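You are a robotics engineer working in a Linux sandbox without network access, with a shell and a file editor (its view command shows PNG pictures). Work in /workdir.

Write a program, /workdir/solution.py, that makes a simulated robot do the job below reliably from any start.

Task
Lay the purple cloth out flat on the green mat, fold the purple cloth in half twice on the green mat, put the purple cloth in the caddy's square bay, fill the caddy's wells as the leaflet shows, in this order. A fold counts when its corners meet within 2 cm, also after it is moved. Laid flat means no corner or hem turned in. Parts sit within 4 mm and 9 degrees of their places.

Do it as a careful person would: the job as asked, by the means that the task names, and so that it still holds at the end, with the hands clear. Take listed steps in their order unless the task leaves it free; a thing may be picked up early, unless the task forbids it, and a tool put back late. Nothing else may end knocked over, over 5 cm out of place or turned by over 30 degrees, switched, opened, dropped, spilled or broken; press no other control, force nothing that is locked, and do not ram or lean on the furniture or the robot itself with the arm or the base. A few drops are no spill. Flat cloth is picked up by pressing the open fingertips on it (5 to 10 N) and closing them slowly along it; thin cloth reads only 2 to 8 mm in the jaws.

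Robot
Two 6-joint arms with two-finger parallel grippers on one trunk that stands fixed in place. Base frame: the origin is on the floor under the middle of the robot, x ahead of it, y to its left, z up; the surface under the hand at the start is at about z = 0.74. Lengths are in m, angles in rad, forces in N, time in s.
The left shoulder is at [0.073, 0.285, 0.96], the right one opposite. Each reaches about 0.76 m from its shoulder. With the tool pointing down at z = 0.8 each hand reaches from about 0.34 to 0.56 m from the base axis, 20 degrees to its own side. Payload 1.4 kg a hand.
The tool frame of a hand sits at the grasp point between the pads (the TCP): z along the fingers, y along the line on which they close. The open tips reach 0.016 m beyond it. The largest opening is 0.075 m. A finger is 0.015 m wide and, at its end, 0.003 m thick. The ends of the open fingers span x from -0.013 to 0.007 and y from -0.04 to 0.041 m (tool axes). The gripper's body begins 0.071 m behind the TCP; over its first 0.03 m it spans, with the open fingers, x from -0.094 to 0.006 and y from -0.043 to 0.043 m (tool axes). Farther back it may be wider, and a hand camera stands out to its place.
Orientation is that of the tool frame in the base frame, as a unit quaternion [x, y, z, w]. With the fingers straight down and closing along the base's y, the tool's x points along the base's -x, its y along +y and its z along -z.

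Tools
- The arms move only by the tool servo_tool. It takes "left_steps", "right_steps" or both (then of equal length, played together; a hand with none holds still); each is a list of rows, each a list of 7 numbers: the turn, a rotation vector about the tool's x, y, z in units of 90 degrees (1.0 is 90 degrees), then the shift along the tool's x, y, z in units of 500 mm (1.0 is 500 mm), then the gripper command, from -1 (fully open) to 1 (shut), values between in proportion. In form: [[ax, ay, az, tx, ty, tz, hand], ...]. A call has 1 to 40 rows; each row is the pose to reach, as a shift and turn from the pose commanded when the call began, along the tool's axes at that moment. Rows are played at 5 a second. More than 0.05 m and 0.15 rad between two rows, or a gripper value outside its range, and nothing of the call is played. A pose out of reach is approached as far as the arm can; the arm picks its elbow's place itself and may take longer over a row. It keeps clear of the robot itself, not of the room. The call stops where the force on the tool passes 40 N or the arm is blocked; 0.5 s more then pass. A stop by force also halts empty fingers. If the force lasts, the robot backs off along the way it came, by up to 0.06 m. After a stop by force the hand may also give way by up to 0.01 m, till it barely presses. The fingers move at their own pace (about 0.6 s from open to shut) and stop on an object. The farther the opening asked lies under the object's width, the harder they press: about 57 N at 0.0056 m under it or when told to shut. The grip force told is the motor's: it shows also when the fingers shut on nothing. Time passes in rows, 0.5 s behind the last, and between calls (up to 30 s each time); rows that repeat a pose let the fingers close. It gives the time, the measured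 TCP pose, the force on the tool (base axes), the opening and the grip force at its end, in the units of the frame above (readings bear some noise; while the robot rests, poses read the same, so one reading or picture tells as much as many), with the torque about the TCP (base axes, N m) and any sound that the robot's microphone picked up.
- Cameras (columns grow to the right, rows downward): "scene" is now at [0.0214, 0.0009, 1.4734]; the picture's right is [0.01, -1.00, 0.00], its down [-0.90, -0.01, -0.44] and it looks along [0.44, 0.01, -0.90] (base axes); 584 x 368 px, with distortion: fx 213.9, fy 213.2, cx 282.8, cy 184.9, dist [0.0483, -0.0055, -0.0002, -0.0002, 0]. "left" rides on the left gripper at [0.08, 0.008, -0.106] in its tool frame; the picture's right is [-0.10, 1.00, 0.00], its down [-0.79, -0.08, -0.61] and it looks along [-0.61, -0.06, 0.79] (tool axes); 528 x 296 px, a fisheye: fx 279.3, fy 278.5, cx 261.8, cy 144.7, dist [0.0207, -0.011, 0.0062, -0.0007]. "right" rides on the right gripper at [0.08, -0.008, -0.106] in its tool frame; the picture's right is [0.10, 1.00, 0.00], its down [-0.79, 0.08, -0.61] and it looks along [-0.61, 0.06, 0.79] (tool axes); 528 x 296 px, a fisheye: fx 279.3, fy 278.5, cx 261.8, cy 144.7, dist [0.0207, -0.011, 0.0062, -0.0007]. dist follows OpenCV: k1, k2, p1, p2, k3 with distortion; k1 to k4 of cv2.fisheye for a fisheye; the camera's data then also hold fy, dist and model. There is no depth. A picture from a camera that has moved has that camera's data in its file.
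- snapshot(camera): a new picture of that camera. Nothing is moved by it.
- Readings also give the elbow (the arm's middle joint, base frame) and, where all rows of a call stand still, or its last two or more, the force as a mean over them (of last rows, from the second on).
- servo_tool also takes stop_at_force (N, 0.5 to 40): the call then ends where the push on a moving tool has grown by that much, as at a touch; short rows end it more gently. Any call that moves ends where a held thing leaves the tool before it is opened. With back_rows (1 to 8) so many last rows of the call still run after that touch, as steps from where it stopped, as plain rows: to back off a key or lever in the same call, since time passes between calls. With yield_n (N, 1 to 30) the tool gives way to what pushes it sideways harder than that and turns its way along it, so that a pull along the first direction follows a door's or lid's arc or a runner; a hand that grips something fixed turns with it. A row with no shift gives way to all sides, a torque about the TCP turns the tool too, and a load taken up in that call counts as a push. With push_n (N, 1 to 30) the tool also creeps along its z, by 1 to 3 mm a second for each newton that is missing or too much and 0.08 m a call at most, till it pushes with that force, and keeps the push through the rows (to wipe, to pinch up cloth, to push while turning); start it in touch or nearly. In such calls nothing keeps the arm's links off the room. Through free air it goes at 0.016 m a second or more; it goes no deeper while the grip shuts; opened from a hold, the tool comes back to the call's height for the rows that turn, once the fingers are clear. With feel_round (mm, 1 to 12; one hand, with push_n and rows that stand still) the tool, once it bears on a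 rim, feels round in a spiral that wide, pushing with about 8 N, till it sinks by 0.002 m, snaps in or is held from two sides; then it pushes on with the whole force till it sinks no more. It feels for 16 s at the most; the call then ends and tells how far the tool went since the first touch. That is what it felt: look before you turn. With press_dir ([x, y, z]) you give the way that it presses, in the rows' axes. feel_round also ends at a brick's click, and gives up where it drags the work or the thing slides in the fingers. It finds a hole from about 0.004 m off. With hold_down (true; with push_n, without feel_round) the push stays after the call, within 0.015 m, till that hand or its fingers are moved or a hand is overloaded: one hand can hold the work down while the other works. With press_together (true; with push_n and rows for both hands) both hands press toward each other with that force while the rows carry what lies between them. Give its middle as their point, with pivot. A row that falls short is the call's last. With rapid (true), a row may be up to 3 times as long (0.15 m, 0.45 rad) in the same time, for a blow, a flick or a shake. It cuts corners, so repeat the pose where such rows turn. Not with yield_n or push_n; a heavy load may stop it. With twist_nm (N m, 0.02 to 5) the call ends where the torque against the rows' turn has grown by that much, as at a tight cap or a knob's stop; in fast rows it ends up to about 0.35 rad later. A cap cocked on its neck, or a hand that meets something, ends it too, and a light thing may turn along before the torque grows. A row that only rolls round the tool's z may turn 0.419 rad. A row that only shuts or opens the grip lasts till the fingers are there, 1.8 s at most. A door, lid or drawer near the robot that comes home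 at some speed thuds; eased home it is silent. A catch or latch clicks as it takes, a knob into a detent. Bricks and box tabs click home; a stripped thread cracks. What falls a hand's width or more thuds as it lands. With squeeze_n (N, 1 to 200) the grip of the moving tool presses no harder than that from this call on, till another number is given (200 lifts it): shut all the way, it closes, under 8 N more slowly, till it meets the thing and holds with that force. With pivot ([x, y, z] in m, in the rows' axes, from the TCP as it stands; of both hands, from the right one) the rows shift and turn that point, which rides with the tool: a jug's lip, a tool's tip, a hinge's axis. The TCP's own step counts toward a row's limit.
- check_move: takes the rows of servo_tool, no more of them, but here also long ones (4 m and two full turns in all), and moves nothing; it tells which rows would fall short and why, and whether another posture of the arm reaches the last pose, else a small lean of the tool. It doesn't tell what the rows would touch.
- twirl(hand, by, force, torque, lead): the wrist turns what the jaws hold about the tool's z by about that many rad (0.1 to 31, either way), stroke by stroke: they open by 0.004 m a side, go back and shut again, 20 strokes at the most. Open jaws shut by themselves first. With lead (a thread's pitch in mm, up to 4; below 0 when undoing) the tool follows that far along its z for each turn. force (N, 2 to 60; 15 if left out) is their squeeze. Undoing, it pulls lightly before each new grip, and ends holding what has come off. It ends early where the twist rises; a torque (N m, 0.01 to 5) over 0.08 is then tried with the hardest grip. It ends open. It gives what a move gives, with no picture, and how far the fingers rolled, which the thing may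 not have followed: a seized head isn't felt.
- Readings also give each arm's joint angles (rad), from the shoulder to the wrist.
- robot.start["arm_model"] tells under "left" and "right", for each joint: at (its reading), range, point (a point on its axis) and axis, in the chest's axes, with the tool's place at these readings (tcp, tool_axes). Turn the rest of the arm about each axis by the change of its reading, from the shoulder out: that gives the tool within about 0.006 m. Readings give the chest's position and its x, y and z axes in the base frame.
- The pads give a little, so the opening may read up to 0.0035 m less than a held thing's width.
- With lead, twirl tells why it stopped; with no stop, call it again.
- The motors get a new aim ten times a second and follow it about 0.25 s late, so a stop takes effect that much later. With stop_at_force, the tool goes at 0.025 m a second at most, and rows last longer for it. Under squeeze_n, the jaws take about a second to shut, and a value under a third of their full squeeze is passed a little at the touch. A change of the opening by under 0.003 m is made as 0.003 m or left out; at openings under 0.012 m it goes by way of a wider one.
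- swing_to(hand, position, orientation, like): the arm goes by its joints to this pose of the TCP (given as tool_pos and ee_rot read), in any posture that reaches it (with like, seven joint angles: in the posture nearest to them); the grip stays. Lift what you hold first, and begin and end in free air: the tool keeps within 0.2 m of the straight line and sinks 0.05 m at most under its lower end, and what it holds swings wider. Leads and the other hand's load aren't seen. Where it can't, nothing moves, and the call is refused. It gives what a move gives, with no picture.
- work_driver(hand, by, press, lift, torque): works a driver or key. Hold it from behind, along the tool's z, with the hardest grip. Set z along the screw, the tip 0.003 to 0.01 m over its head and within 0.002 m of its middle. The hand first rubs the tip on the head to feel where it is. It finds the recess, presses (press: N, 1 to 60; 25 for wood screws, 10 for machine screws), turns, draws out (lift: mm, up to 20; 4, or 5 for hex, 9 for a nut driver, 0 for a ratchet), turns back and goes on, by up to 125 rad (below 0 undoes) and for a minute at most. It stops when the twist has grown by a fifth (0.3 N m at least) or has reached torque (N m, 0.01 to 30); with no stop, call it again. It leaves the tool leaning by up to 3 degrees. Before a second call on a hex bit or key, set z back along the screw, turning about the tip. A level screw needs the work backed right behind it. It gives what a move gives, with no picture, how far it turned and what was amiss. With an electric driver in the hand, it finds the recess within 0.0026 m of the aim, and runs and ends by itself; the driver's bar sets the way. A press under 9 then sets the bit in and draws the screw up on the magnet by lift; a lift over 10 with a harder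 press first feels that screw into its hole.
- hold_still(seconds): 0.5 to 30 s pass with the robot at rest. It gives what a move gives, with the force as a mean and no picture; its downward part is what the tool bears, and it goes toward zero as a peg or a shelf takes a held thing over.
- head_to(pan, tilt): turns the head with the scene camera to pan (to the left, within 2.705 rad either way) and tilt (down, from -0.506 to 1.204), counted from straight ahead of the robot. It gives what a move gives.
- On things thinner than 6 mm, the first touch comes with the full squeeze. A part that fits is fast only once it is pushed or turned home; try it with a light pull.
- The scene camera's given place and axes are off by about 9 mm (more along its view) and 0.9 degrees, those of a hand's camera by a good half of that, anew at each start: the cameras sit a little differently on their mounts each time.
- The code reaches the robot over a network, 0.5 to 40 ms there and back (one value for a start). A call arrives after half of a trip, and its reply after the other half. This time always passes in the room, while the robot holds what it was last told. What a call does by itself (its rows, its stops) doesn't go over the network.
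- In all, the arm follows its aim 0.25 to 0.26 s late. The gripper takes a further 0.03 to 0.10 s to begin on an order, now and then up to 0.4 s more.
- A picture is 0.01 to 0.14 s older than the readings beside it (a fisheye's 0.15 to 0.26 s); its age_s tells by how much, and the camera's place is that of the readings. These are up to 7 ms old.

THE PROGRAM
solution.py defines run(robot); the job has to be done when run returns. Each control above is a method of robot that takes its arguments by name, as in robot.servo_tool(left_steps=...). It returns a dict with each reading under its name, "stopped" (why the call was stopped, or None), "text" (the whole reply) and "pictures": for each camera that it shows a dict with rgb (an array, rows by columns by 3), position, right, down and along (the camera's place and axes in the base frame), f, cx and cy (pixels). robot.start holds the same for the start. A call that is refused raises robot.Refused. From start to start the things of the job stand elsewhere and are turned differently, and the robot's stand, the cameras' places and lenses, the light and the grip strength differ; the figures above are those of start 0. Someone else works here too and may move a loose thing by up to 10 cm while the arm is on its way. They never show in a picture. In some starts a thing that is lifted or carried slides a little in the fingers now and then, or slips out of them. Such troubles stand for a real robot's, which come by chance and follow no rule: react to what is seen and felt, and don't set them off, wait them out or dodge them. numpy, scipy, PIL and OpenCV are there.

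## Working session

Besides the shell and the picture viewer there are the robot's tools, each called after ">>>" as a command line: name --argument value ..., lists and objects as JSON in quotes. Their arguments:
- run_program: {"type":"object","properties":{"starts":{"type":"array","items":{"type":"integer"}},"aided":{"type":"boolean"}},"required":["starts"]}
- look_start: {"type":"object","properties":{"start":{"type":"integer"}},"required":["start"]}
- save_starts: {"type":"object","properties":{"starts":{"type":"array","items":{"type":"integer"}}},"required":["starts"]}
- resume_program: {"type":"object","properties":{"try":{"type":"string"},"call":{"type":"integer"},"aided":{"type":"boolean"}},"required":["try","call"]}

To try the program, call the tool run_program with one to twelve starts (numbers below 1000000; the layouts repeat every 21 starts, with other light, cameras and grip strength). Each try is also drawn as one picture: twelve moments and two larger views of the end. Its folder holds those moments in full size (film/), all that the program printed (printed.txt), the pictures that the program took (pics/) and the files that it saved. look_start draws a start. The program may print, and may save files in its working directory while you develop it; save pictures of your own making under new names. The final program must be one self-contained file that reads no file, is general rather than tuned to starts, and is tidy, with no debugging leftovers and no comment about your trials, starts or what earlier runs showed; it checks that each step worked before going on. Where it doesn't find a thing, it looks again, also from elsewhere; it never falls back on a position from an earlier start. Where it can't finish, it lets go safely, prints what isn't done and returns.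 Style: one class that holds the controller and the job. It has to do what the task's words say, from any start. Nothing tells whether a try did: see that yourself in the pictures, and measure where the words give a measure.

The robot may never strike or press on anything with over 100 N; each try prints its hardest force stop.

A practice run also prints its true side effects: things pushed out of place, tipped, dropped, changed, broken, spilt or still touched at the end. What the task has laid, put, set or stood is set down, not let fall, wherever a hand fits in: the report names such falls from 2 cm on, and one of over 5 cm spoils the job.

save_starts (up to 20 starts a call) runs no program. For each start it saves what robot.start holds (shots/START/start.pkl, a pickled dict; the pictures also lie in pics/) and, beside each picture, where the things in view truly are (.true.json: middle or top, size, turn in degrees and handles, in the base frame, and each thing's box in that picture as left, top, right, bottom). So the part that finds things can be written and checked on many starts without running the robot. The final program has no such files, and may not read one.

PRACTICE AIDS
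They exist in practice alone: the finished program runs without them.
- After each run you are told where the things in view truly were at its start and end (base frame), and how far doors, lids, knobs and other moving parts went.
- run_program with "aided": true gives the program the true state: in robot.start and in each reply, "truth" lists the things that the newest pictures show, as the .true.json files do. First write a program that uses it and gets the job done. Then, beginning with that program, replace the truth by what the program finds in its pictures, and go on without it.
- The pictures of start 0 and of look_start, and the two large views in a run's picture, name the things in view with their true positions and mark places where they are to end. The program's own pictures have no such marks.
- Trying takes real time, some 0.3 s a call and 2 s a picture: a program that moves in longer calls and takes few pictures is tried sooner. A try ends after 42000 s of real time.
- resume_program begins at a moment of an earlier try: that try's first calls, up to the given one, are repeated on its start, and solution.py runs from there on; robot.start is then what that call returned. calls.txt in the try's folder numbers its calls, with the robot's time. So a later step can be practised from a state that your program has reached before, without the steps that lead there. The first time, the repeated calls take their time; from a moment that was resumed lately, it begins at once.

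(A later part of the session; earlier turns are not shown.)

```bash
cd /workdir; cat src/p1_geo.py
```

```text
# ---- Geometry --------------------------------------------------------------------------
def turn(vector):
    return Rotation.from_rotvec(vector).as_matrix()


def turn_of(matrix):
    return Rotation.from_matrix(matrix).as_rotvec()


def about_x(angle):
    c, s = np.cos(angle), np.sin(angle)
    return np.array([[1, 0, 0], [0, c, -s], [0, s, c]])


def about_y(angle):
    c, s = np.cos(angle), np.sin(angle)
    return np.array([[c, 0, s], [0, 1, 0], [-s, 0, c]])


def about_z(angle):
    c, s = np.cos(angle), np.sin(angle)
    return np.array([[c, -s, 0], [s, c, 0], [0, 0, 1]])


def unit(vector):
    return vector / (np.linalg.norm(vector, axis=-1, keepdims=True) + 1e-12)


def wrap(angle, period=2 * np.pi):
    return (angle + period / 2) % period - period / 2


def heading(vector):
    return np.arctan2(vector[1], vector[0])


def towards(angle):
    return np.array([np.cos(angle), np.sin(angle), 0.0])


def at_height(point, z):
    return np.array([point[0], point[1], z])


def place(points, frame):
    """Points given in a frame (x, y, yaw) on the table, in the base frame."""
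    return np.asarray(points, float) @ about_z(frame[2]).T + [frame[0], frame[1], 0]


def local(points, frame):
    return (np.asarray(points, float) - [frame[0], frame[1], 0]) @ about_z(frame[2])


def hem_frame(corners):
    """The frame at the middle of a hem, with y from its right to its left corner."""
    return np.r_[(corners["left"] + corners["right"])[:2] / 2, heading(corners["left"] - corners["right"]) - np.pi / 2]


def hem_spot(hand, offset, facing):
    """The spot that lies at `offset` from a hem's corner, as seen from the hem's middle (x into the cloth)."""
    x, y, _ = offset @ about_z(facing)
    return np.array([x, y + SIDE[hand] * CLOTH_SIDE / 2, 0])


def tool_axes(facing, lean=0.0, roll=0.0):
    """Fingers down, rolled about the vertical, then leaning their tips towards `facing`."""
    return about_z(facing) @ about_y(-lean) @ about_z(roll) @ DOWN


def jaw_axes(closing, tilt=0.0, lean=0.0, flipped=False):
    """Fingers down and closing along the heading `closing`, their tips tilted that way and leaning across it."""
    return about_z(closing - np.pi / 2) @ about_x(tilt) @ about_y(-lean) @ about_z(np.pi * flipped) @ DOWN


def between(start, end, share):
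    return (start[0] + share * (end[0] - start[0]),
            start[1] @ turn(share * turn_of(start[1].T @ end[1])))


def stride(start, end, length, angle):
    """How many steps of this length and this angle lie between two poses."""
    return max(np.linalg.norm(end[0] - start[0]) / length, np.linalg.norm(turn_of(start[1].T @ end[1])) / angle)


def gap_to_robot(pose):
    """How far the hand, with its TCP at this pose, stays from the robot's shoulder plate."""
    return (gap_to_box(pose[0] + HAND_BALLS[:, :3] @ pose[1].T, *SHOULDER_PLATE) - HAND_BALLS[:, 3]).min()


def arm_base(hand):
    return np.array([0.06, 0.3 * SIDE[hand], 0.96])


def bearing(hand, point):
    return heading(np.asarray(point)[:2] - arm_base(hand)[:2])


def distance(hand, point):
    return np.linalg.norm(np.asarray(point)[:2] - arm_base(hand)[:2])


def better_flipped(hand, *stations):
    """Whether the hand rolls less over these (point, closing heading) pairs when it is turned half round."""
    rolls = np.unwrap([closing - np.pi / 2 - bearing(hand, point) for point, closing in stations])
    return abs(wrap((rolls.min() + rolls.max()) / 2)) > np.pi / 2


def forward(hand, q):
    """The TCP's place and axes, and a point and the direction of each joint's axis."""
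    side, base = SIDE[hand], arm_base(hand)
    axes = about_z(-side * q[0])
    point = base + axes @ [0.02, 0, 0]
    joints = [(base, -side * UP), (point, axes[:, 1])]
    axes = axes @ about_y(q[1])
    point = point + axes @ [0, 0, UPPER_ARM]
    joints.append((point, axes[:, 1]))
    axes = axes @ about_y(q[2] - np.pi / 2)
    point = point + axes @ FOREARM
    joints.append((point, axes[:, 1]))
    axes = axes @ about_y(q[3] - np.pi / 2)
    point = point - WRIST_DROP * axes[:, 2]
    joints.append((point, side * axes[:, 0]))
    axes = axes @ about_x(side * (q[4] - np.pi / 2))
    joints.append((point, side * axes[:, 2]))
    axes = axes @ about_z(side * q[5]) @ DOWN
    return point + axes @ WRIST_TO_TCP, axes, joints


def inverse(hand, pose):
    """Joint angles for a pose, and how far (rad) they stay inside the arm's reach."""
    side, forearm = SIDE[hand], np.linalg.norm(FOREARM)
    wrist = pose[0] - pose[1] @ WRIST_TO_TCP - arm_base(hand)
    swing = heading(wrist)
    m = about_z(-swing) @ pose[1] @ DOWN
    pitch, yaw, roll = np.arctan2(m[0, 2], m[2, 2]), np.arcsin(-m[1, 2]), np.arctan2(m[1, 0], m[1, 1])
    out = np.hypot(wrist[0], wrist[1]) - 0.02 + WRIST_DROP * np.sin(pitch)
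    up = wrist[2] + WRIST_DROP * np.cos(pitch)
    span = np.hypot(out, up)
    bend = np.arccos(np.clip((span ** 2 - UPPER_ARM ** 2 - forearm ** 2) / (2 * UPPER_ARM * forearm), -1, 1))
    shoulder = np.arctan2(out, up) - np.arctan2(forearm * np.sin(bend), UPPER_ARM + forearm * np.cos(bend))
    elbow = bend + np.arctan2(FOREARM[2], FOREARM[0])
    q = np.array([-side * swing, shoulder, elbow, pitch + np.pi - shoulder - elbow,
                  side * yaw + np.pi / 2, side * roll])
    return q, min((q - JOINT_RANGE[:, 0]).min(), (JOINT_RANGE[:, 1] - q).min(),
                  10 * (UPPER_ARM + forearm - span), 10 * gap_to_robot(pose))


def true_pose(hand, q, errors, slopes=False):
    """Where the tool truly is at these readings; with `slopes` also the derivative by `errors`."""
    point, axes, joints = forward(hand, q)
    masses = [(1.2, (joints[1][0] + joints[2][0]) / 2), (1.0, (joints[2][0] + joints[3][0]) / 2),
              (0.4, joints[4][0]), (0.9, point + axes @ [-0.04, 0, -0.11])]
    load = np.zeros(6)
    for j in range(1, 5):
        lever = sum(mass * (middle - joints[j][0]) for mass, middle in masses[j - 1:])
        load[j] = 9.8 * (lever[0] * joints[j][1][1] - lever[1] * joints[j][1][0])
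    point, axes, joints = forward(hand, q + errors[:6] + load * np.r_[0, errors[6:10], 0])
    tilt, base = turn(errors[13:16]), arm_base(hand)
    pose = (base + errors[10:13] + tilt @ (point + axes @ errors[16:19] - base),
            tilt @ axes @ turn(errors[19:22]))
    if not slopes:
        return pose
    by_joint = np.array([np.r_[np.cross(axis, point - origin), axis] for origin, axis in joints]).T
    by_tilt = np.array([np.r_[np.cross(axis, point - base), axis] for axis in np.eye(3)]).T
    return pose, np.c_[by_joint, (by_joint * load)[:, 1:5], np.eye(6)[:, :3], by_tilt,
                       np.kron(np.eye(2), axes)]


def camera_on_tool(hand, shift):
    side = SIDE[hand]
    axes = Rotation.from_matrix(np.array([[-0.097 * side, 0.9953, 0.0], [-0.7877, -0.0768 * side, -0.6113],
                                          [-0.6084, -0.0593 * side, 0.7914]]).T).as_matrix()
    return np.array([0.0794, 0.0083 * side, -0.1055]) + shift[:3], turn(shift[3:]) @ axes


def compose(outer, inner):
    return outer[0] + outer[1] @ inner[0], outer[1] @ inner[1]


def nudged(pose, change):
    return pose[0] + change[:3], turn(change[3:6]) @ pose[1]


def outline(corners, step, closed=True, trim=0.0):
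    """Points along a polygon's sides, and the sides' directions there."""
    corners = np.asarray(corners, float)
    points, directions = [], []
    for a, b in zip(corners, np.roll(corners, -1, 0) if closed else corners[1:]):
        length = np.linalg.norm(b - a) - 2 * trim
        count = max(1, int(length / step))
        points.append(a + (trim + (np.arange(count)[:, None] + 0.5) / count * length) * unit(b - a))
        directions.append(np.tile(unit(b - a), (count, 1)))
    return np.concatenate(points), np.concatenate(directions)



@lru_cache(maxsize=64)
def hand_points(opening):
    """Points on the fingers, and on the rest of the hand with its camera, counted from the fingertips."""
    finger = outline(np.r_[FINGER, [[-0.06, 0.015, -0.06]]], 0.005)[0] + [0, opening / 2, 0]
    body = [outline([[x, -0.048, z], [x, 0.048, z], [back, 0.048, z], [back, -0.048, z]], 0.012)[0]
            for x, back, z in ((0.008, -0.094, -0.069), (-0.025, -0.06, -0.069), (0.01, -0.094, -0.1),
                               (0.01, -0.09, -0.135), (0, -0.085, -0.17), (0, -0.085, -0.21))]
    eye, lens = camera_on_tool("right", np.zeros(6))
    body += [outline([[-0.024, -0.022, z], [0.024, -0.022, z], [0.024, 0.022, z], [-0.024, 0.022, z]], 0.01)[0] @ lens.T + eye
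             for z in (0.0, -0.015, -0.03)]
    return np.r_[finger, finger * [1, -1, 1]] - TIP, np.concatenate(body) - TIP


def gap_to_box(points, low, high):
    beyond = np.maximum(low - points, points - high)
    return np.linalg.norm(np.maximum(beyond, 0), axis=-1) + np.minimum(beyond.max(-1), 0)


def gap_to_part(points, part, foot):
    offset = points - foot
    spots = np.stack([np.hypot(offset[..., 0], offset[..., 1]), offset[..., 2]], -1)
    return np.minimum(gap_to_box(spots, [-1, -1], [part.radius, 0.78 * part.height]),
                      gap_to_box(spots, [-1, -1], [part.radius * part.neck, part.height]))


def arm_points(hand, q):
    """Points along the middle of an arm, from the shoulder to the fingertips and the camera."""
    point, axes, joints = forward(hand, q)
    chain = [joint[0] for joint in joints[1:5]] + [point + axes @ spot for spot in ([-0.044, 0, -0.085], [0.08, 0, -0.11], TIP)]
    return outline(chain, 0.015, closed=False)[0]
```

```bash
cd /workdir; cat src/p3_ctl.py
```

```text
class Packer:
    """Controls the two arms and does the job with them."""

    def __init__(self, robot):
        self.robot = robot
        self.reply = robot.start
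        self.command = {hand: self.joints(hand) for hand in SIDE}
        self.adrift = set(SIDE)
        self.opening = {hand: FULL_OPENING for hand in SIDE}
        self.errors = {hand: np.zeros(len(ARM_SPREAD)) for hand in SIDE}
        self.mount = {hand: camera_on_tool(hand, np.zeros(6)) for hand in SIDE}
        self.sightings = {hand: [] for hand in SIDE}
        self.scene_change = np.zeros(6)
        self.pan = self.gaze = None
        self.mat = self.sheet = None
        self.caddy = None
        self.feet = {}
        self.filled = []

    # ---- Moving the arms ---------------------------------------------------------------
    def read_pose(self, hand):
        return (np.array(self.reply[hand + "_tool_pos"], float),
                Rotation.from_quat(self.reply[hand + "_ee_rot"]).as_matrix())

    def joints(self, hand):
        return inverse(hand, self.read_pose(hand))[0]

    def pose(self, hand):
        """The true place of the fingertips and the tool's true axes, as far as they are known."""
        point, axes = true_pose(hand, self.joints(hand), self.errors[hand])
        return point + axes @ TIP, axes

    def width(self, hand):
        return self.reply[hand + "_gripper_width"]

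    def solve(self, hand, pose):
        """The joint readings at which the fingertips are truly at `pose`, and the reach left over."""
        goal = reading = pose[0] - pose[1] @ TIP, pose[1]
        for _ in range(3):
            q = inverse(hand, reading)[0]
            read, true = forward(hand, q), true_pose(hand, q, self.errors[hand])
            reading = goal[0] + read[0] - true[0], read[1] @ true[1].T @ goal[1]
        return inverse(hand, reading)

    def reach(self, hand, tip, axes, spare=0.08, give=0.0):
        """The pose with the fingertips at `tip` that the arm can take with the least change of `axes`.

        Where no axes will do, the tips may fall short by up to `give`.
        """
        q = self.solve(hand, (tip, axes))[0]
        read, true = forward(hand, q), true_pose(hand, q, self.errors[hand])
        across, stretch = towards(bearing(hand, tip) - np.pi / 2), unit(np.cross(axes[:, 2], tip - arm_base(hand)))
        for lean, hinge in product(np.arange(0, 1.5, 0.02), (stretch, -across, across, towards(np.pi / 2))):
            trial = turn(lean * hinge) @ axes
            for _ in range(2):
                q, margin = inverse(hand, (tip - trial @ TIP + read[0] - true[0], read[1] @ true[1].T @ trial))
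                trial = trial @ about_z(SIDE[hand] * (q[5] - np.clip(q[5], -MOST_ROLL, MOST_ROLL)))
            if margin > spare - 0.05 and self.solve(hand, (tip, trial))[1] > spare:
                return tip, trial
        if give > 0:
            return self.reach(hand, tip + 0.006 * unit(arm_base(hand) + [0.3, 0, 0] - tip), axes, spare, give - 0.006)
        raise Trouble(f"the {hand} hand cannot reach {np.round(tip, 2).tolist()}")

    def choose(self, hand, options, opening, without=None, room=(-1, 0.004)):
        """The cheapest of these options (cost, poses, ...) whose poses the arm reaches with room for fingers and hand."""
        for option in sorted(options, key=lambda option: option[0]):
            if all(inverse(hand, (pose[0] - pose[1] @ TIP, pose[1]))[1] > -0.2 and self.solve(hand, pose)[1] > 0.1
                   and np.greater(self.clearance(pose, opening, without), room).all() for pose in option[1]):
                return option[1:]
        raise Trouble(f"the {hand} hand finds no room at {np.round(options[0][1][0][0], 2).tolist()}")

    def play(self, commands, openings=None, **options):
        """Plays equally long lists of joint commands. Tells whether they ran to their end."""
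        count = len(next(iter(commands.values())))
        table = {hand: np.c_[np.r_[[self.command[hand]], rows],
                             np.r_[self.opening[hand],
                                   np.broadcast_to((openings or {}).get(hand, self.opening[hand]), count)]]
                 for hand, rows in commands.items()}
        strides = np.zeros(count)
        for hand, rows in table.items():
            poses = [forward(hand, row)[:2] for row in rows]
            strides = np.maximum(strides, [stride(a, b, 0.047, 0.142) for a, b in zip(poses, poses[1:])])
        times = np.concatenate([np.linspace(i, i + 1, int(size) + 2)[1:] for i, size in enumerate(strides)])
        for chunk in np.array_split(times, (len(times) + 39) // 40):
            steps = {}
            for hand, rows in table.items():
                point, axes, _ = forward(hand, self.command[hand])
                rows = np.array([np.interp(chunk, np.arange(count + 1), column) for column in rows.T]).T
                steps[hand + "_steps"] = [
                    np.r_[turn_of(axes.T @ pose[1]) / (np.pi / 2), axes.T @ (pose[0] - point) / 0.5,
                          np.clip(1 - 2 * row[6] / FULL_OPENING, -1, 1)].tolist()
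                    for row, pose in ((row, forward(hand, row)) for row in rows)]
                self.command[hand], self.opening[hand] = rows[-1, :6], rows[-1, 6]
            self.reply = self.robot.servo_tool(**steps, **options)
            cut_short = self.reply["stopped"] or any("out of reach" in key for key in self.reply)
            if cut_short or "push_n" in options:
                self.command.update({hand: self.joints(hand) for hand in commands})
                self.adrift |= set(commands)
            if cut_short:
                return False
        return True

    def drive(self, paths, openings=None, rest=0, **options):
        """Takes the joints along their paths, leading each by as much as its friction holds it back."""
        commands = {}
        for hand, path in paths.items():
            last = self.joints(hand)
            lead, commands[hand] = self.command[hand] - last, []
            for q in list(path) + [path[-1]] * rest:
                lead, last = np.clip(lead + 3 * (q - last), -JOINT_LAG, JOINT_LAG), q
                commands[hand].append(q + lead)
        return self.play(commands, openings, **options)

    def follow(self, routes, step=0.03, openings=None, rest=0, adapt=False, **options):
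        """Moves the fingertips in straight lines, the hands passing their n-th poses together.

        With `adapt` the hands lean and roll away from the given axes where their reach calls for it.
        """
        paths, last = {hand: [] for hand in routes}, {hand: self.pose(hand) for hand in routes}
        for stage in zip(*routes.values()):
            goals = dict(zip(routes, stage))
            count = 1 + int(max(stride(last[hand], goals[hand], step, min(0.12, 6 * step)) for hand in goals))
            for hand, goal in goals.items():
                poses = [between(last[hand], goal, (i + 1) / count) for i in range(count)]
                paths[hand] += [self.solve(hand, self.reach(hand, *pose, give=0.03) if adapt else pose)[0]
                                for pose in poses]
            last = goals
        return self.drive(paths, openings, rest, **options)

    def swing(self, goals, openings=None, rest=0):
        """Moves the hands through free air, each joint turning evenly."""
        ends = {hand: (self.joints(hand), self.solve(hand, goal)[0]) for hand, goal in goals.items()}
        count = 1
        for hand in goals:
            poses = [forward(hand, q)[:2] for q in np.linspace(*ends[hand], 9)]
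            count = max(count, 1 + int(8 * max(stride(a, b, 0.045, 0.135) for a, b in zip(poses, poses[1:]))))
        return self.drive({hand: np.linspace(*ends[hand], count + 1)[1:] for hand in goals}, openings, rest)

    def settle(self, goals, tolerance=0.0015, tries=3):
        """Works off what the joints' friction leaves between the fingertips and their goal points."""
        for _ in range(tries):
            commands = {}
            for hand, goal in goals.items():
                miss, (point, axes), q = goal - self.pose(hand)[0], self.read_pose(hand), self.joints(hand)
                if np.linalg.norm(miss) > tolerance:
                    change = inverse(hand, (point + miss, axes))[0] - q
                    slack = np.maximum(JOINT_LAG - np.sign(change) * (self.command[hand] - q), 0)
                    commands[hand] = [self.command[hand] + change + 0.8 * slack * np.clip(change / 0.002, -1, 1)]
            if not commands or not self.play(commands):
                return

    def press(self, hands, force=7.0):
        """Lowers fingertips that are about to touch till they bear on what lies under them."""
        heights = {hand: np.inf for hand in hands}
        for _ in range(8):
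            commands = {}
            for hand, before in heights.items():
                heights[hand], push = self.pose(hand)[0][2], self.reply[hand + "_force"][2]
                if push < force or (push < 2 * force and before - heights[hand] > 0.0012):
                    point, axes, _ = forward(hand, self.command[hand])
                    depth = np.clip(0.0015 * (force - push), 0.003, 0.008)
                    commands[hand] = [inverse(hand, (point - depth * UP, axes))[0]]
            if not commands or not self.play(commands):
                return

    def grip(self, openings, rows=1, **options):
        widths = {hand: np.linspace(self.opening[hand], end, rows + 1)[1:] for hand, end in openings.items()}
        return self.play({hand: [self.command[hand]] * rows for hand in openings}, widths, **options)

    def rise(self, *hands, z=0.9):
        """Lifts the hands clear, and there pins down any command that a stop has left unknown."""
        poses = {hand: self.pose(hand) for hand in hands}
        routes = {hand: [(at_height(tip, z), axes)] for hand, (tip, axes) in poses.items() if tip[2] < z - 0.01}
        if routes:
            self.follow(routes, 0.03, adapt=True)
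        for hand in sorted(self.adrift & set(hands)):
            q = self.joints(hand)
            with suppress(self.robot.Refused):
                self.reply = self.robot.swing_to(
                    hand=hand, position=list(self.reply[hand + "_tool_pos"]),
                    orientation=list(self.reply[hand + "_ee_rot"]), like=list(self.reply[hand + "_joint angles"]))
                self.command[hand] = q
                self.adrift.remove(hand)

    def park(self, *hands):
        """Takes the hands out of the scene camera's sight."""
        hands = hands or tuple(SIDE)
        self.rise(*hands)
        self.swing({hand: (arm_base(hand) + [0.02, 0.23 * SIDE[hand], 0.015], tool_axes(1.48 * SIDE[hand], 0.1))
                    for hand in hands}, {hand: FULL_OPENING for hand in hands})

    # ---- Looking -----------------------------------------------------------------------
    def snapshot(self, camera):
        return make_view(self.robot.snapshot(camera=camera)["pictures"][camera])

    def landmarks(self, eye, reach, caddy=True):
        edges = mat_edges(self.mat)
        if caddy and self.caddy is not None and reach < 8 and np.linalg.norm(eye[:2] - self.caddy[:2]) < 0.42:
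            edges += caddy_edges(self.caddy, eye, [i for i in range(len(WELLS)) if i not in self.filled])
        return edges

    def turn_head(self, pan):
        if pan != self.pan:
            self.robot.head_to(pan=float(pan), tilt=1.0)
            self.reply, self.pan = self.robot.hold_still(seconds=0.5), pan

    def scene(self, aside=0.0):
        """A picture from the head, registered on the mat."""
        self.turn_head(self.gaze + aside)
        view = self.snapshot("scene")
        given = view.pose

        def pose_for(change):
            return compose(given, nudged((np.zeros(3), np.eye(3)), self.scene_change + change))

        change, _, count = fit_edges(view, pose_for, lambda eye, reach: mat_edges(self.mat),
                                     np.array([0.002] * 3 + [0.004] * 3), (4, 2.5))
        view.pose = pose_for(change if count > 30 else np.zeros(6))
        return view

    def look(self, hand, learn=True, caddy=True):
        """A picture from a resting hand, registered on the mat and the caddy."""
        self.reply = self.robot.hold_still(seconds=0.5)
        view = self.snapshot(hand)
        self.register(hand, view, learn, caddy)
        return view

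    def register(self, hand, view, learn=True, caddy=True, coarse=False):
        mount = self.mount[hand]
        if not hasattr(view, "joints"):
            read_axes = view.pose[1] @ camera_on_tool(hand, np.zeros(6))[1].T
            view.joints = inverse(hand, (self.read_pose(hand)[0], read_axes))[0]
            view.opening = self.width(hand)
        view.hidden = np.maximum(view.hidden, hand_mask(view, mount, view.opening))
        tool = true_pose(hand, view.joints, self.errors[hand])
        spread, reaches = np.array([0.0025] * 3 + [0.007] * 3), (7, 4, 2.5)
        if coarse:
            spread, reaches = np.array([0.015] * 3 + [0.05] * 3), (45, 30, 18, 10, 6, 3, 2.5)
        change, weight, view.support = fit_edges(
            view, lambda change: compose(nudged(tool, change), mount),
            lambda eye, reach: self.landmarks(eye, reach, caddy), spread, reaches)
        view.tool = nudged(tool, change)
        view.pose = compose(view.tool, mount)
        if learn and view.support >= 25:
            certainty = np.linalg.inv(4 * np.linalg.inv(weight + np.diag(spread ** -2.0) / 50)
                                      + np.diag([0.0008] * 3 + [0.002] * 3) ** 2)
            self.sightings[hand].append((view.joints, view.tool, np.linalg.cholesky(certainty).T))
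            self.fit_arm(hand)

    def fit_arm(self, hand):
        errors = self.errors[hand]
        for _ in range(3):
            slopes, misses = [np.diag(1 / ARM_SPREAD)], [-errors / ARM_SPREAD]
            for q, seen, weight in self.sightings[hand][-40:]:
                pose, slope = true_pose(hand, q, errors, slopes=True)
                miss = weight @ np.r_[seen[0] - pose[0], turn_of(seen[1] @ pose[1].T)]
                trust = 1 / np.sqrt(1 + miss @ miss / 12)
                slopes.append(trust * weight @ slope)
                misses.append(trust * miss)
            errors = errors + np.linalg.lstsq(np.concatenate(slopes), np.concatenate(misses), rcond=None)[0]
        self.errors[hand] = errors

    def viewpoint(self, hand, target, away=0.3, roll=0.0, lowest=0.865, slant=0.0):
        """A reachable pose from which the hand's camera sees `target` just clear of the fingertips."""
        facing, (eye, lens) = bearing(hand, target), self.mount[hand]
        sight, options = unit(lens @ [0, -0.27, 1]), []
        for swivel, lean in product((0, 0.5, -0.5, 1, -1), np.arange(-0.7, 0.75, 0.05)):
            axes = tool_axes(facing, lean, roll + swivel)
            cost = abs(np.arccos(-(axes @ sight)[2]) - slant) + abs(swivel)
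            options += [(cost + 3 * extra, (target - axes @ (eye + (away + extra) * sight - TIP), axes))
                        for extra in np.arange(0, 0.2, 0.02)]
        for _, pose in sorted(options, key=lambda option: option[0]):
            if pose[0][2] >= lowest and distance(hand, pose[0]) > 0.15 and inverse(hand, (pose[0] - pose[1] @ TIP, pose[1]))[1] > 0.25:
                return pose
        raise Trouble(f"the {hand} hand cannot look at {np.round(target, 2).tolist()}")

    def find_mat(self):
        """Turns the head till the mat is found, then centres it between mat and caddy."""
        for pan in (0.0, 0.6, -0.6):
            self.turn_head(pan)
            view = self.snapshot("scene")
            steps = np.arange(-1.0, 1.0, 0.004)
            points = grid((0, 0, 0), steps[steps > 0.05], steps, MAT_Z)
            green = cv2.morphologyEx((sample(view.green, project(view, points)) > 0.5).astype(np.uint8),
                                     cv2.MORPH_OPEN, np.ones((5, 5), np.uint8))
            count, labels, stats, _ = cv2.connectedComponentsWithStats(green)
            if count < 2 or stats[1:, 4].max() * 0.004 ** 2 < 0.08:
                continue
            patch = points[labels == 1 + stats[1:, 4].argmax()]
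            yaw = wrap(np.radians(cv2.minAreaRect(patch[:, :2].astype(np.float32))[2]), np.pi / 2)
            square = local(patch, (0, 0, yaw))
            middle = place([square[:, 0].max() - MAT_HALF, square[:, 1].min() + MAT_HALF, 0], (0, 0, yaw))
            self.mat = np.r_[middle[:2], yaw]
            self.gaze = heading(place([0, -0.2, TABLE_Z], self.mat))
            self.turn_head(self.gaze)
            view = self.snapshot("scene")
            given, frame = view.pose, self.mat

            def pose_for(change):
                eye, axes = compose(given, nudged((np.zeros(3), np.eye(3)), change))
                moved = frame + change[6:]
                return place(local(eye, moved), frame), about_z(-change[8]) @ axes

            change, _, count = fit_edges(view, pose_for, lambda eye, reach: mat_edges(frame),
                                         np.array([0.007] * 3 + [0.01] * 3 + [0.05, 0.05, 0.1]), (12, 7, 4, 2.5))
            if count > 60:
                self.mat, self.scene_change = frame + change[6:], change[:6]
                return
        raise Trouble("the green mat is not to be seen")

    def calibrate(self, hand):
        """Learns how the camera sits on the hand and how the arm errs, from views of the mat."""
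        corner = place([-0.08, -0.1 if hand == "left" else -0.22, MAT_Z], self.mat)
        shots = [(corner, 0.36, 0.0, 0.6), (corner, 0.36, 1.0, 0.6), (corner, 0.36, -1.0, 0.6),
                 (place([0.18, -0.2, MAT_Z], self.mat), 0.3, 0.0, 0.8),
                 (place([0.16, 0.16 if hand == "left" else -0.2, MAT_Z], self.mat), 0.3, 0.5 * SIDE[hand], 0.5),
                 (place([-0.15, -0.2, MAT_Z], self.mat), 0.3, -0.4, 0.3)]
        views = []
        for target, away, roll, slant in shots:
            with suppress(Trouble):
                pose = self.viewpoint(hand, target, away, roll, 0.885, slant)
                self.swing({hand: pose}, {hand: 0.0 if len(views) % 2 else FULL_OPENING}, rest=2)
                view = self.snapshot(hand)
                read_axes = view.pose[1] @ camera_on_tool(hand, np.zeros(6))[1].T
                view.joints, view.opening = inverse(hand, (self.read_pose(hand)[0], read_axes))[0], self.width(hand)
                views.append(view)
        shift, spread = np.zeros(6), np.array([0.004] * 3 + [0.006] * 3)
        for reach in (22, 12, 6, 3, 2):
            matches = [(view, *match_edges(view, finger_edges(view.opening), reach, camera_on_tool(hand, shift)))
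                       for view in views]

            def misfit(trial):
                mount = camera_on_tool(hand, trial)
                return np.concatenate([((project(view, points, mount) - pixels) * normals).sum(1) * 4 / reach
                                       for view, points, pixels, normals in matches] + [trial / spread])

            shift = least_squares(misfit, shift, loss="soft_l1", x_scale=spread).x
        self.mount[hand] = camera_on_tool(hand, shift)
        for coarse in (True, True, False):
            self.sightings[hand] = []
            for view in views:
                self.register(hand, view, caddy=False, coarse=coarse)
        if len(self.sightings[hand]) < 3:
            raise Trouble(f"the {hand} hand's camera does not find the mat")
        return views
```

```bash
cd /workdir; cat src/p4_cloth.py | head -420
```

```text
    # ---- Handling the cloth ------------------------------------------------------------
    def survey_cloth(self):
        """The cloth's outline as the head sees it with the hands out of the way."""
        self.park()
        for pan in (0.0, 0.5, -0.5):
            shape = cloth_shape(self.scene(pan), self.mat, np.arange(-0.36, 0.36, 0.002),
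                                np.arange(-0.72, 0.4, 0.002), CLOTH_Z)
            if shape is not None and shape.area > 0.005:
                return shape
        raise Trouble("the purple cloth is not to be seen")

    def steady_axes(self, hand, tip, axes, rise=0.06):
        """The axes nearest to the given ones that the hand can keep from above `tip` down to it."""
        for point in (tip - 0.012 * UP, tip + rise * UP):
            axes = self.reach(hand, point, axes, 0.12)[1]
        return axes

    def hover(self, goals, opening, rise=0.06):
        """Brings the hands over their poses from above."""
        self.rise(*goals, z=0.86)
        self.swing({hand: self.reach(hand, at_height(tip, 0.9), axes) for hand, (tip, axes) in goals.items()},
                   {hand: opening for hand in goals})
        self.follow({hand: [(tip + rise * UP, axes)] for hand, (tip, axes) in goals.items()}, adapt=True)

    def touch_down(self, goals, force, clear):
        """Lines the fingertips up `clear` over their poses, and sets them down with this force."""
        above = {hand: (tip + clear * UP, axes) for hand, (tip, axes) in goals.items()}
        self.follow({hand: [pose] for hand, pose in above.items()}, 0.012)
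        self.settle({hand: pose[0] for hand, pose in above.items()}, 0.002)
        self.follow({hand: [pose] for hand, pose in goals.items()}, 0.01)
        if force:
            self.press(goals, force)

    def plan_bite(self, hand, edge, closing, depth, tilt, flipped):
        """The pose with one fingertip beside the cloth's edge and the other this deep on it, leaning only sideways."""
        options = []
        for lean, swivel in product(np.arange(-0.8, 0.81, 0.05), (0, 0.15, -0.15, 0.3, -0.3)):
            axes = jaw_axes(closing + swivel, tilt, lean, flipped)
            inner = at_height(edge + depth * towards(closing), MAT_Z + 0.005 * abs(axes[2, 0]) + tilt * (depth + OUTSIDE) / 2)
            options.append((abs(lean) + 1.5 * abs(swivel), [(inner - (depth + OUTSIDE) / 2 * towards(closing + swivel), axes)]))
        return self.choose(hand, options, depth + OUTSIDE)[0][0]

    def bite(self, goals, closing, follow=1.0):
        """Pins the cloth with the inner fingertips and slowly brings the outer ones up to them. Gives the pinned spots."""
        self.touch_down(goals, 7.0, 0.018)
        shares, commands, pinned = np.r_[np.linspace(0, 1, 8)[1:], 1], {}, {}
        for hand in goals:
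            tip, axes = self.pose(hand)
            slide = self.width(hand) / 2 * axes[:, 1] * np.sign(axes[:, 1] @ towards(closing))
            pinned[hand] = tip + slide
            point, axes, _ = forward(hand, self.command[hand])
            commands[hand] = [inverse(hand, (point + follow * share * slide * [1, 1, 0], axes))[0] for share in shares]
        if not self.play(commands, {hand: self.opening[hand] * (1 - shares) for hand in goals}, squeeze_n=200):
            self.grip({hand: 0.0 for hand in goals})
        return pinned

    def left_behind(self, hand, edge, closing, depth):
        """Whether a layer of the cloth still lies on the mat between `edge` and this depth."""
        view = self.look(hand)
        pixels = project(view, grid((*edge[:2], closing), np.linspace(depth / 2, depth, 8), np.linspace(-0.008, 0.008, 5), CLOTH_Z))
        return (sample(view.purple, pixels) * (1 - sample(view.hidden, pixels, 1))).mean() > 0.4

    def holds_cloth(self, hand):
        return self.opening[hand] == 0 and self.width(hand) > 0.0008

    def carry(self, routes, step=0.02):
        done = self.follow(routes, step, adapt=True)
        if not all(self.holds_cloth(hand) for hand in routes):
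            raise Trouble("the cloth slipped out of the fingers")
        if not done:
            raise Trouble("an arm was held up while it carried the cloth")

    def put_down_cloth(self):
        """Lays whatever the hands still hold of the cloth out on the mat and lets go."""
        holding = [hand for hand in SIDE if self.holds_cloth(hand)]
        empty = [hand for hand in SIDE if hand not in holding]
        if empty:
            self.grip({hand: max(0.03, self.opening[hand]) for hand in empty})
            self.park(*empty)
        if holding:
            routes = {}
            for hand in holding:
                tip, axes = self.pose(hand)
                y = 0.12 * SIDE[hand] * (len(holding) - 1)
                stops = [[0.1, y, tip[2]], [-0.12, y, 0.765]] if tip[2] > 0.82 else [local(at_height(tip, 0.76), self.sheet)]
                routes[hand] = [(place(stop, self.sheet), axes) for stop in stops]
            self.follow(routes, 0.02, adapt=True)
            self.grip({hand: 0.03 for hand in holding}, 3)
            self.park(*holding)

    # ---- Laying the cloth flat ---------------------------------------------------------
    def touchdown(self, sheet):
        """The farthest place (x and y in `sheet`) from which the hands can start to draw the hanging cloth down."""
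        spots = np.array(list(product(np.arange(0, 0.221, 0.005), (0, -0.03, -0.06, -0.09, 0.03, 0.06), [0])))
        fine = local(place(spots, sheet), self.mat)[:, 0] < np.where(spots[:, 1] < 0, 0.19, 0.235)
        for hand, side in SIDE.items():
            fine &= np.linalg.norm((place(spots + [0.018, 0.138 * side, 0], sheet) - arm_base(hand))[:, :2], axis=1) < 0.775
        return spots[np.argmax(fine + spots[:, 0] - 0.3 * np.abs(spots[:, 1])), :2]

    def choose_sheet(self):
        """The place on the mat at which both arms reach the open cloth best."""
        def strain(frame):
            near = {hand: place([-0.15, 0.15 * side, 0], frame) for hand, side in SIDE.items()}
            run_up, aside = self.touchdown(frame)
            excess = [0.21 - run_up, 3 * (0.17 - run_up), 0.2 * abs(aside), distance("right", near["right"]) - 0.48,
                      distance("left", near["right"]) - 0.45]
            excess += [weight * (least - point[0]) for point in near.values() for weight, least in ((0.4, 0.3), (4, 0.2))]
            return np.sum(np.maximum(excess, 0) ** 2) + 0.05 * np.sum((frame - self.mat) ** 2)

        frames = []
        for yaw in np.arange(-0.3, 0.31, 0.1):
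            steps = np.linspace(-1, 1, 7) * (0.2 - CLOTH_SIDE / 2 * (np.cos(yaw) + abs(np.sin(yaw))))
            frames += [np.r_[place([x, y, 0], self.mat)[:2], self.mat[2] + yaw] for x, y in product(steps, steps[:5])]
        return min(frames, key=strain)

    def lies_flat(self, shape):
        corners = cloth_box(shape, self.mat[2])[2]
        sides = np.linalg.norm(corners - np.roll(corners, 1, 0), axis=1)
        diagonals = np.linalg.norm(corners[:2] - corners[2:], axis=1) / np.sqrt(2)
        return (sides.min() > 0.92 * CLOTH_SIDE and diagonals.min() > 0.94 * CLOTH_SIDE
                and shape.area > 0.91 * CLOTH_SIDE ** 2 and np.abs(local(corners, self.mat)[:, :2]).max() < MAT_HALF)

    def choose_hem(self, shape):
        """The corners, for the right and the left hand, that most likely end one free hem."""
        options = []
        for pair in combinations(shape.corners, 2):
            right, left = sorted(pair, key=lambda corner: corner.point @ towards(self.mat[2] + 2.0))
            length = np.linalg.norm(right.point - left.point)
            if abs(length / CLOTH_SIDE - 0.96) < 0.1 and max(distance("right", right.point), distance("left", left.point)) < 0.72:
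                shadow = hem_shadow(shape.view, right.point, left.point)
                height = RAISED_Z if shadow > 0.28 else CLOTH_Z
                options.append((shadow - 2 * (right.share + left.share),
                                {"right": corner_at(right, height), "left": corner_at(left, height)}))
        return max(options, key=lambda option: option[0])[1] if options else None

    def inspect_corner(self, hand, corner):
        """The corner as the hand sees it from over the cloth, where it stands out against the table."""
        sight = towards(heading(corner.point - corner.eye)) + 0.7 * corner.outward
        roll = np.clip(wrap(heading(sight) - bearing(hand, corner.point)), -1.4, 1.4)
        self.rise(hand)
        self.swing({hand: self.viewpoint(hand, corner.point, 0.24, roll)}, {hand: FULL_OPENING})
        return corner_near(self.look(hand), corner.point, corner.outward).point

    def expect_cloth(self, shape):
        """Makes sure that the cloth shows nowhere but where it lay when `shape` was taken."""
        view = self.scene()
        points = grid((*shape.middle[:2], 0), *[np.arange(-0.3, 0.3, 0.003)] * 2, CLOTH_Z)
        before, now = (sample(picture.purple, project(picture, points)) for picture in (shape.view, view))
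        if (now > 0.5)[cv2.dilate(before, np.ones((5, 5), np.uint8)) == 0].sum() * 0.003 ** 2 > 0.0005:
            raise Trouble("the cloth has been moved")

    def plan_scoop(self, hand, point, inward, flipped):
        """The fingertips' way for slipping one finger under a raised corner."""
        options = []
        for swivel, tilt, lean, flip in product((0, -0.25, -0.5, 0.25), (0.7, 0.55, 0.85, 1.0), np.arange(-0.6, 0.61, 0.15), (0, 1)):
            way, end = towards(inward + swivel), point + 0.025 * towards(inward)
            axes = jaw_axes(inward + swivel, tilt, lean, flip)
            middle = 0.015 * axes[:, 1] * np.sign(axes[:, 1] @ way)
            poses = [(end - back * way + lift * UP + middle, axes) for back, lift in
                     ((0.036, 0.012), (0.036, -0.013), (0.016, -0.013), (0.016, 0.006), (0.002, 0.006))]
            room = self.clearance(poses[1], 0.03)[1]
            options.append((np.hypot(swivel, tilt - 0.7) + 2.5 * abs(lean) + 60 * max(0.015 - room, 0) + (flip != flipped), poses, flip))
        return self.choose(hand, options, 0.03, room=(-1, 0.002))

    def plan_nip(self, hand, tip, closing, flipped):
        """The most upright pose in which the hand can come down on `tip`."""
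        options = []
        for swivel, lean, aside, flip in product((0, 0.2, -0.2, 0.4, -0.4), np.arange(0, 1.1, 0.05), (0, 0.5, -0.5, 1, -1), (0, 1)):
            axes = turn(lean * towards(bearing(hand, tip) + aside - np.pi / 2)) @ jaw_axes(closing + swivel, 0, 0, flip)
            options.append((abs(swivel) + lean + abs(axes[2, 1]) + 0.3 * (flip != flipped), [(tip, axes), (tip + 0.05 * UP, axes)], flip))
        return self.choose(hand, options, 0.04)

    def scoop_corner(self, hand, poses):
        """Slips one finger under a corner that lies on other layers, and shuts the other on it."""
        self.hover({hand: poses[0]}, 0.03, 0.03)
        self.look(hand)
        self.follow({hand: poses[:1]}, 0.012)
        self.settle({hand: poses[0][0]}, 0.002)
        self.follow({hand: poses[1:]}, 0.006)
        self.grip({hand: 0.0}, 4, squeeze_n=200)

    def nip_corner(self, hand, pose, raised):
        """Takes a corner from above, with the fingers centred on the cloth's tip if that stands up."""
        tip, axes = pose
        self.hover({hand: pose}, 0.042)
        view, offsets = self.look(hand), np.outer(np.arange(-0.03, 0.031, 0.001), unit(axes[:, 1] * [1, 1, 0]))
        across = sample(view.purple, project(view, tip + 0.01 * UP + offsets))
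        if across.sum() < 6:
            raise Trouble("a corner of the cloth is not where it was expected")
        tip = tip + raised * across @ offsets / across.sum()
        self.touch_down({hand: (tip, axes)}, 0 if raised else 7.0, 0.028)
        self.grip({hand: 0.0}, 4, squeeze_n=200)

    def take_corner(self, hand, corner, facing, gently):
        """Takes hold of a hem's corner. Gives the fingertips' offset from it, their spot on the hem and the hand's flip."""
        inward, closing, drawn_in = {"left": (-1.2, 0.2, 0.024), "right": (0.7, 0.5, -0.01)}[hand]
        point = self.inspect_corner(hand, corner)
        raised, offset = point[2] > CLOTH_Z + 0.005, None
        flipped = better_flipped(hand, (point, facing + closing), (place([-0.13, 0.14 * SIDE[hand], 0], self.sheet), self.sheet[2]))
        if raised and hand == "right":
            with suppress(Trouble):
                poses, flipped = self.plan_scoop(hand, point, facing + closing, flipped)
                self.scoop_corner(hand, poses)
                offset = self.pose(hand)[0] - point
        if offset is None:
            raised = raised and (gently or hand == "right")
            offset = (0.012 if raised else 0.017) * towards(facing + inward)
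            tip = at_height(point + offset, RAISED_Z - 0.016 if raised else MAT_Z)
            poses, flipped = self.plan_nip(hand, tip, facing + closing, flipped)
            self.nip_corner(hand, poses[0], raised)
        if not self.holds_cloth(hand):
            raise Trouble(f"the {hand} hand missed its corner of the cloth")
        return offset, hem_spot(hand, offset + drawn_in * towards(facing), facing), flipped

    def carry_hem(self, hold, frame, stations, slack=-0.001):
        """Carries the hem's middle through stations: x and z in `frame`, the hands' tilt, and y if it is not 0."""
        routes = {hand: [(place([x, sum(y) - slack * SIDE[hand], z] + spot, frame), jaw_axes(frame[2], tilt, 0, flipped))
                         for x, z, tilt, *y in stations] for hand, (spot, flipped) in hold.items()}
        self.carry(routes)
        return {hand: route[-1][0] for hand, route in routes.items()}

    def make_room(self, pivot):
        """Leans the left hand, and swings its corner about the hem's other end, till the right arm can pass."""
        tip, axes = self.pose("left")
        line = towards(bearing("right", pivot))
        share = np.clip((0.21 - (tip - pivot) @ np.cross(UP, line)) / 0.08, 0, 1)
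        if share > 0.2:
            goal = at_height(pivot + about_z(-0.16 * share) @ (tip - pivot) * 0.98, tip[2] + 0.03)
            self.carry({"left": [(tip + 0.025 * UP, axes), (goal, turn(-0.4 * share * line) @ axes)]})

    def spread(self, hem, gently=True):
        """Lifts the cloth by one hem till it hangs open, and draws it down onto the mat."""
        sheet, hold, corners = self.sheet, {}, {}
        facing = heading(hem["left"].point - hem["right"].point) - np.pi / 2
        for hand in SIDE:
            offset, *hold[hand] = self.take_corner(hand, hem[hand], facing, gently)
            if hand == "left":
                self.make_room(hem["right"].point)
            corners[hand] = self.pose(hand)[0] - offset
        start = hem_frame(corners)
        start[2] = sheet[2] + wrap(start[2] - sheet[2])
        for gone, turned, z, tilt in ((0.15, 0.15, 0.86, 0.1), (0.5, 0.55, 0.97, 0.4), (1, 1, 1.07, 0.4)):
            self.carry_hem(hold, start + (sheet - start) * [gone, gone, turned], [(0, z, tilt)], 0.005)
        run_up, aside = self.touchdown(sheet)
        self.carry_hem(hold, sheet, [(run_up, 1.045, 0.8, aside)])
        self.reply = self.robot.hold_still(seconds=1.0)
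        tips = self.carry_hem(hold, sheet, [(run_up - share * (run_up + 0.146), z, 0.8 - 0.4 * share, aside * max(1 - share / 0.8, 0))
                                            for share, z in ((0.3, 0.995), (0.57, 0.94), (0.79, 0.87), (0.92, 0.81), (1, 0.753))])
        self.settle(tips, 0.004, 1)
        self.grip({hand: 0.03 for hand in SIDE}, 3)

    # ---- Folding and stowing -----------------------------------------------------------
    def draw_away(self, shape):
        """Draws the flat cloth by its far hem till the left hand has room at its near corner."""
        sheet, _, seen = cloth_box(shape, self.mat[2])
        edge, closing = seen[2] + 0.22 * (seen[3] - seen[2]), sheet[2] + np.pi
        goal = {"left": self.plan_bite("left", edge, closing, 0.023, 0.0, better_flipped("left", (edge, closing)))}
        self.hover(goal, 0.023 + OUTSIDE)
        self.bite(goal, closing, 0)
        tip, axes = self.pose("left")
        shift = (NEAREST_CORNER + 0.02 - seen[1][0]) * towards(sheet[2] / 2)
        self.carry({"left": [(tip + 0.015 * UP, axes), (tip + 0.012 * UP + shift, axes)]}, 0.012)
        self.grip({"left": 0.025}, 2)

    def fold_first(self, shape):
        """Lifts the near hem, lays the hanging cloth down from its other hem and brings the hems together."""
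        sheet, _, seen = cloth_box(shape, self.mat[2])
        corners = {"right": seen[0], "left": seen[1]}
        outward = {hand: towards(sheet[2] + side * 0.75 * np.pi) for hand, side in SIDE.items()}
        flips = {hand: better_flipped(hand, (corners[hand], sheet[2])) for hand in SIDE}

        def bites():
            return {hand: self.plan_bite(hand, place([0, -0.012 * side, 0], (*corners[hand][:2], sheet[2])),
                                         sheet[2], 0.02, 0.0, flips[hand]) for hand, side in SIDE.items()}

        self.hover(bites(), 0.02 + OUTSIDE)
        corners = {hand: corner_near(self.look(hand), corners[hand], outward[hand]).point for hand in SIDE}
        pinned = self.bite(bites(), sheet[2], 0)
        hold = {hand: (hem_spot(hand, pinned[hand] - corners[hand], sheet[2]) - [0.004, 0, 0], flips[hand]) for hand in SIDE}
        near = next(x for x in np.arange(-0.19, 0.2, 0.01) if place([[x, -0.15, 0], [x, 0.15, 0]], self.sheet)[:, 0].min() > 0.19)
        frame = np.r_[place([near, 0, 0], self.sheet)[:2], self.sheet[2]]
        self.carry_hem(hold, hem_frame(corners), [(0, 0.8, 0.3)], 0.003)
        self.carry_hem(hold, frame, [(0.11, 1.055, 0.3), (0, 1.05, 0.3)])
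        self.reply = self.robot.hold_still(seconds=1.0)
        self.carry_hem(hold, frame, [(0.115, 0.995, 0.2), (0.225, 0.94, 0.2), (0.235, 0.895, 0.2), (0.17, 0.86, 0.3)])
        hem = hem_frame({hand: corner_near(self.look(hand), place([0.08, 0.15 * side, CLOTH_Z], frame), outward[hand], 0.07).point
                         for hand, side in SIDE.items()})
        # The second fold will push the inner layer out at the right, so it is laid a little to the left.
        hem[:2] = place([0, 0.016, 0], hem)[:2]
        self.settle(self.carry_hem(hold, hem, [(0.068, 0.818, 0.4), (0.025, 0.778, 0.4), (0, 0.758, 0.4)]), 0.002, 2)
        self.grip({hand: 0.025 for hand in SIDE}, 2)

    def fold_second(self, shape):
        """Takes both layers at the strip's right end and lays them over onto its left end."""
        hand, (strip, _, seen) = "left", cloth_box(shape, self.mat[2])
        closing = strip[2] + np.pi / 2
        flipped = better_flipped(hand, ((seen[0] + seen[3]) / 2, closing), ((seen[1] + seen[2]) / 2, closing))
        ends = []
        for corner, side in ((seen[1], 1), (seen[0], -1)):
            self.hover({hand: (corner - 0.005 * towards(strip[2]), jaw_axes(closing, 0, 0, flipped))}, 0.034 + OUTSIDE, 0.08)
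            ends.append(corner_near(self.look(hand), at_height(corner, 0.747), towards(strip[2] + side * 0.75 * np.pi)).point)
        way = unit(ends[0] - ends[1])
        closing, edge = heading(way), ends[1] + 0.066 * np.cross(way, UP)
        start = self.bite({hand: self.plan_bite(hand, edge, closing, 0.034, 0.1, flipped)}, closing)[hand]
        span = (ends[0] - ends[1] - 2 * ((start - edge) @ way) * way) - 0.008 * way
        route = [(start + share * span + height * UP, jaw_axes(closing, tilt, 0, flipped)) for share, height, tilt in
                 ((0, 0.008, 0.1), (0.08, 0.07, 0), (0.31, 0.125, 0), (0.55, 0.148, 0),
                  (0.81, 0.115, -0.2), (0.96, 0.06, -0.2), (1, 0.022, -0.2))]
        self.lift_layers(hand, route[:3], edge, closing, 0.024)
        self.carry({hand: route[3:]})
        self.settle({hand: route[-1][0]}, 0.002, 2)
        self.grip({hand: 0.03}, 3)

    def lift_layers(self, hand, route, edge, closing, depth):
        """Lifts the pinched layers along `route`, and lays them back if one of them stays on the mat."""
        self.carry({hand: route[1:]})
        if self.left_behind(hand, edge, closing, depth):
            self.carry({hand: route[-2::-1]})
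            self.grip({hand: 0.03}, 3)
            raise Trouble("the fingers missed a layer of the cloth")

    def stow(self, shape):
        """Draws the folded cloth by its closed edge into the bay, or first to where the right hand reaches it."""
        stack, size, _ = cloth_box(shape, self.mat[2])
        edge, closing = place([-0.005, -size[1] / 2, STACK_Z], stack), stack[2] + np.pi / 2
        hand = "right" if distance("right", edge) < 0.63 else "left"
        bay = np.r_[place(at_height(BAY_MIDDLE, 0), self.caddy)[:2], self.caddy[2]]
        stations = ([(-0.06, 0.27, 0.775, 0), (-0.07, 0.215, 0.762, 0)] if hand == "left" else
                    [(0.005, 0.25, 0.775, 0.5), (0, 0.16, HIGH, 0.5), (0, 0.04, HIGH, 0.6), (0, -0.05, 0.782, 0.6), (0, -0.076, 0.772, 0.5)])
        flipped = better_flipped(hand, (edge, closing), (place(stations[-1][:3], bay), bay[2] + np.pi / 2))
        self.rise(hand)
        self.swing({hand: self.viewpoint(hand, edge, 0.28)}, {hand: FULL_OPENING})
        stack, size, seen = cloth_box(cloth_near(self.look(hand), at_height(stack, STACK_Z), 0.15), stack[2])
        edge, closing = (seen[0] + seen[3]) / 2, heading(seen[3] - seen[0]) + np.pi / 2
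        goal = {hand: self.plan_bite(hand, edge, closing, 0.034, 0.2, flipped)}
        self.hover(goal, 0.034 + OUTSIDE)
        self.bite(goal, closing)
        tip, axes = self.pose(hand)
        route = [(tip + 0.025 * UP, axes)]
        route += [(place([x, min(y, local(tip, bay)[1]), z], bay), jaw_axes(bay[2] + np.pi / 2, tilt, 0, flipped))
                  for x, y, z, tilt in stations]
        self.carry({hand: route}, 0.015)
        self.settle({hand: route[-1][0]}, 0.003, 1)
        self.grip({hand: 0.028}, 3)
```

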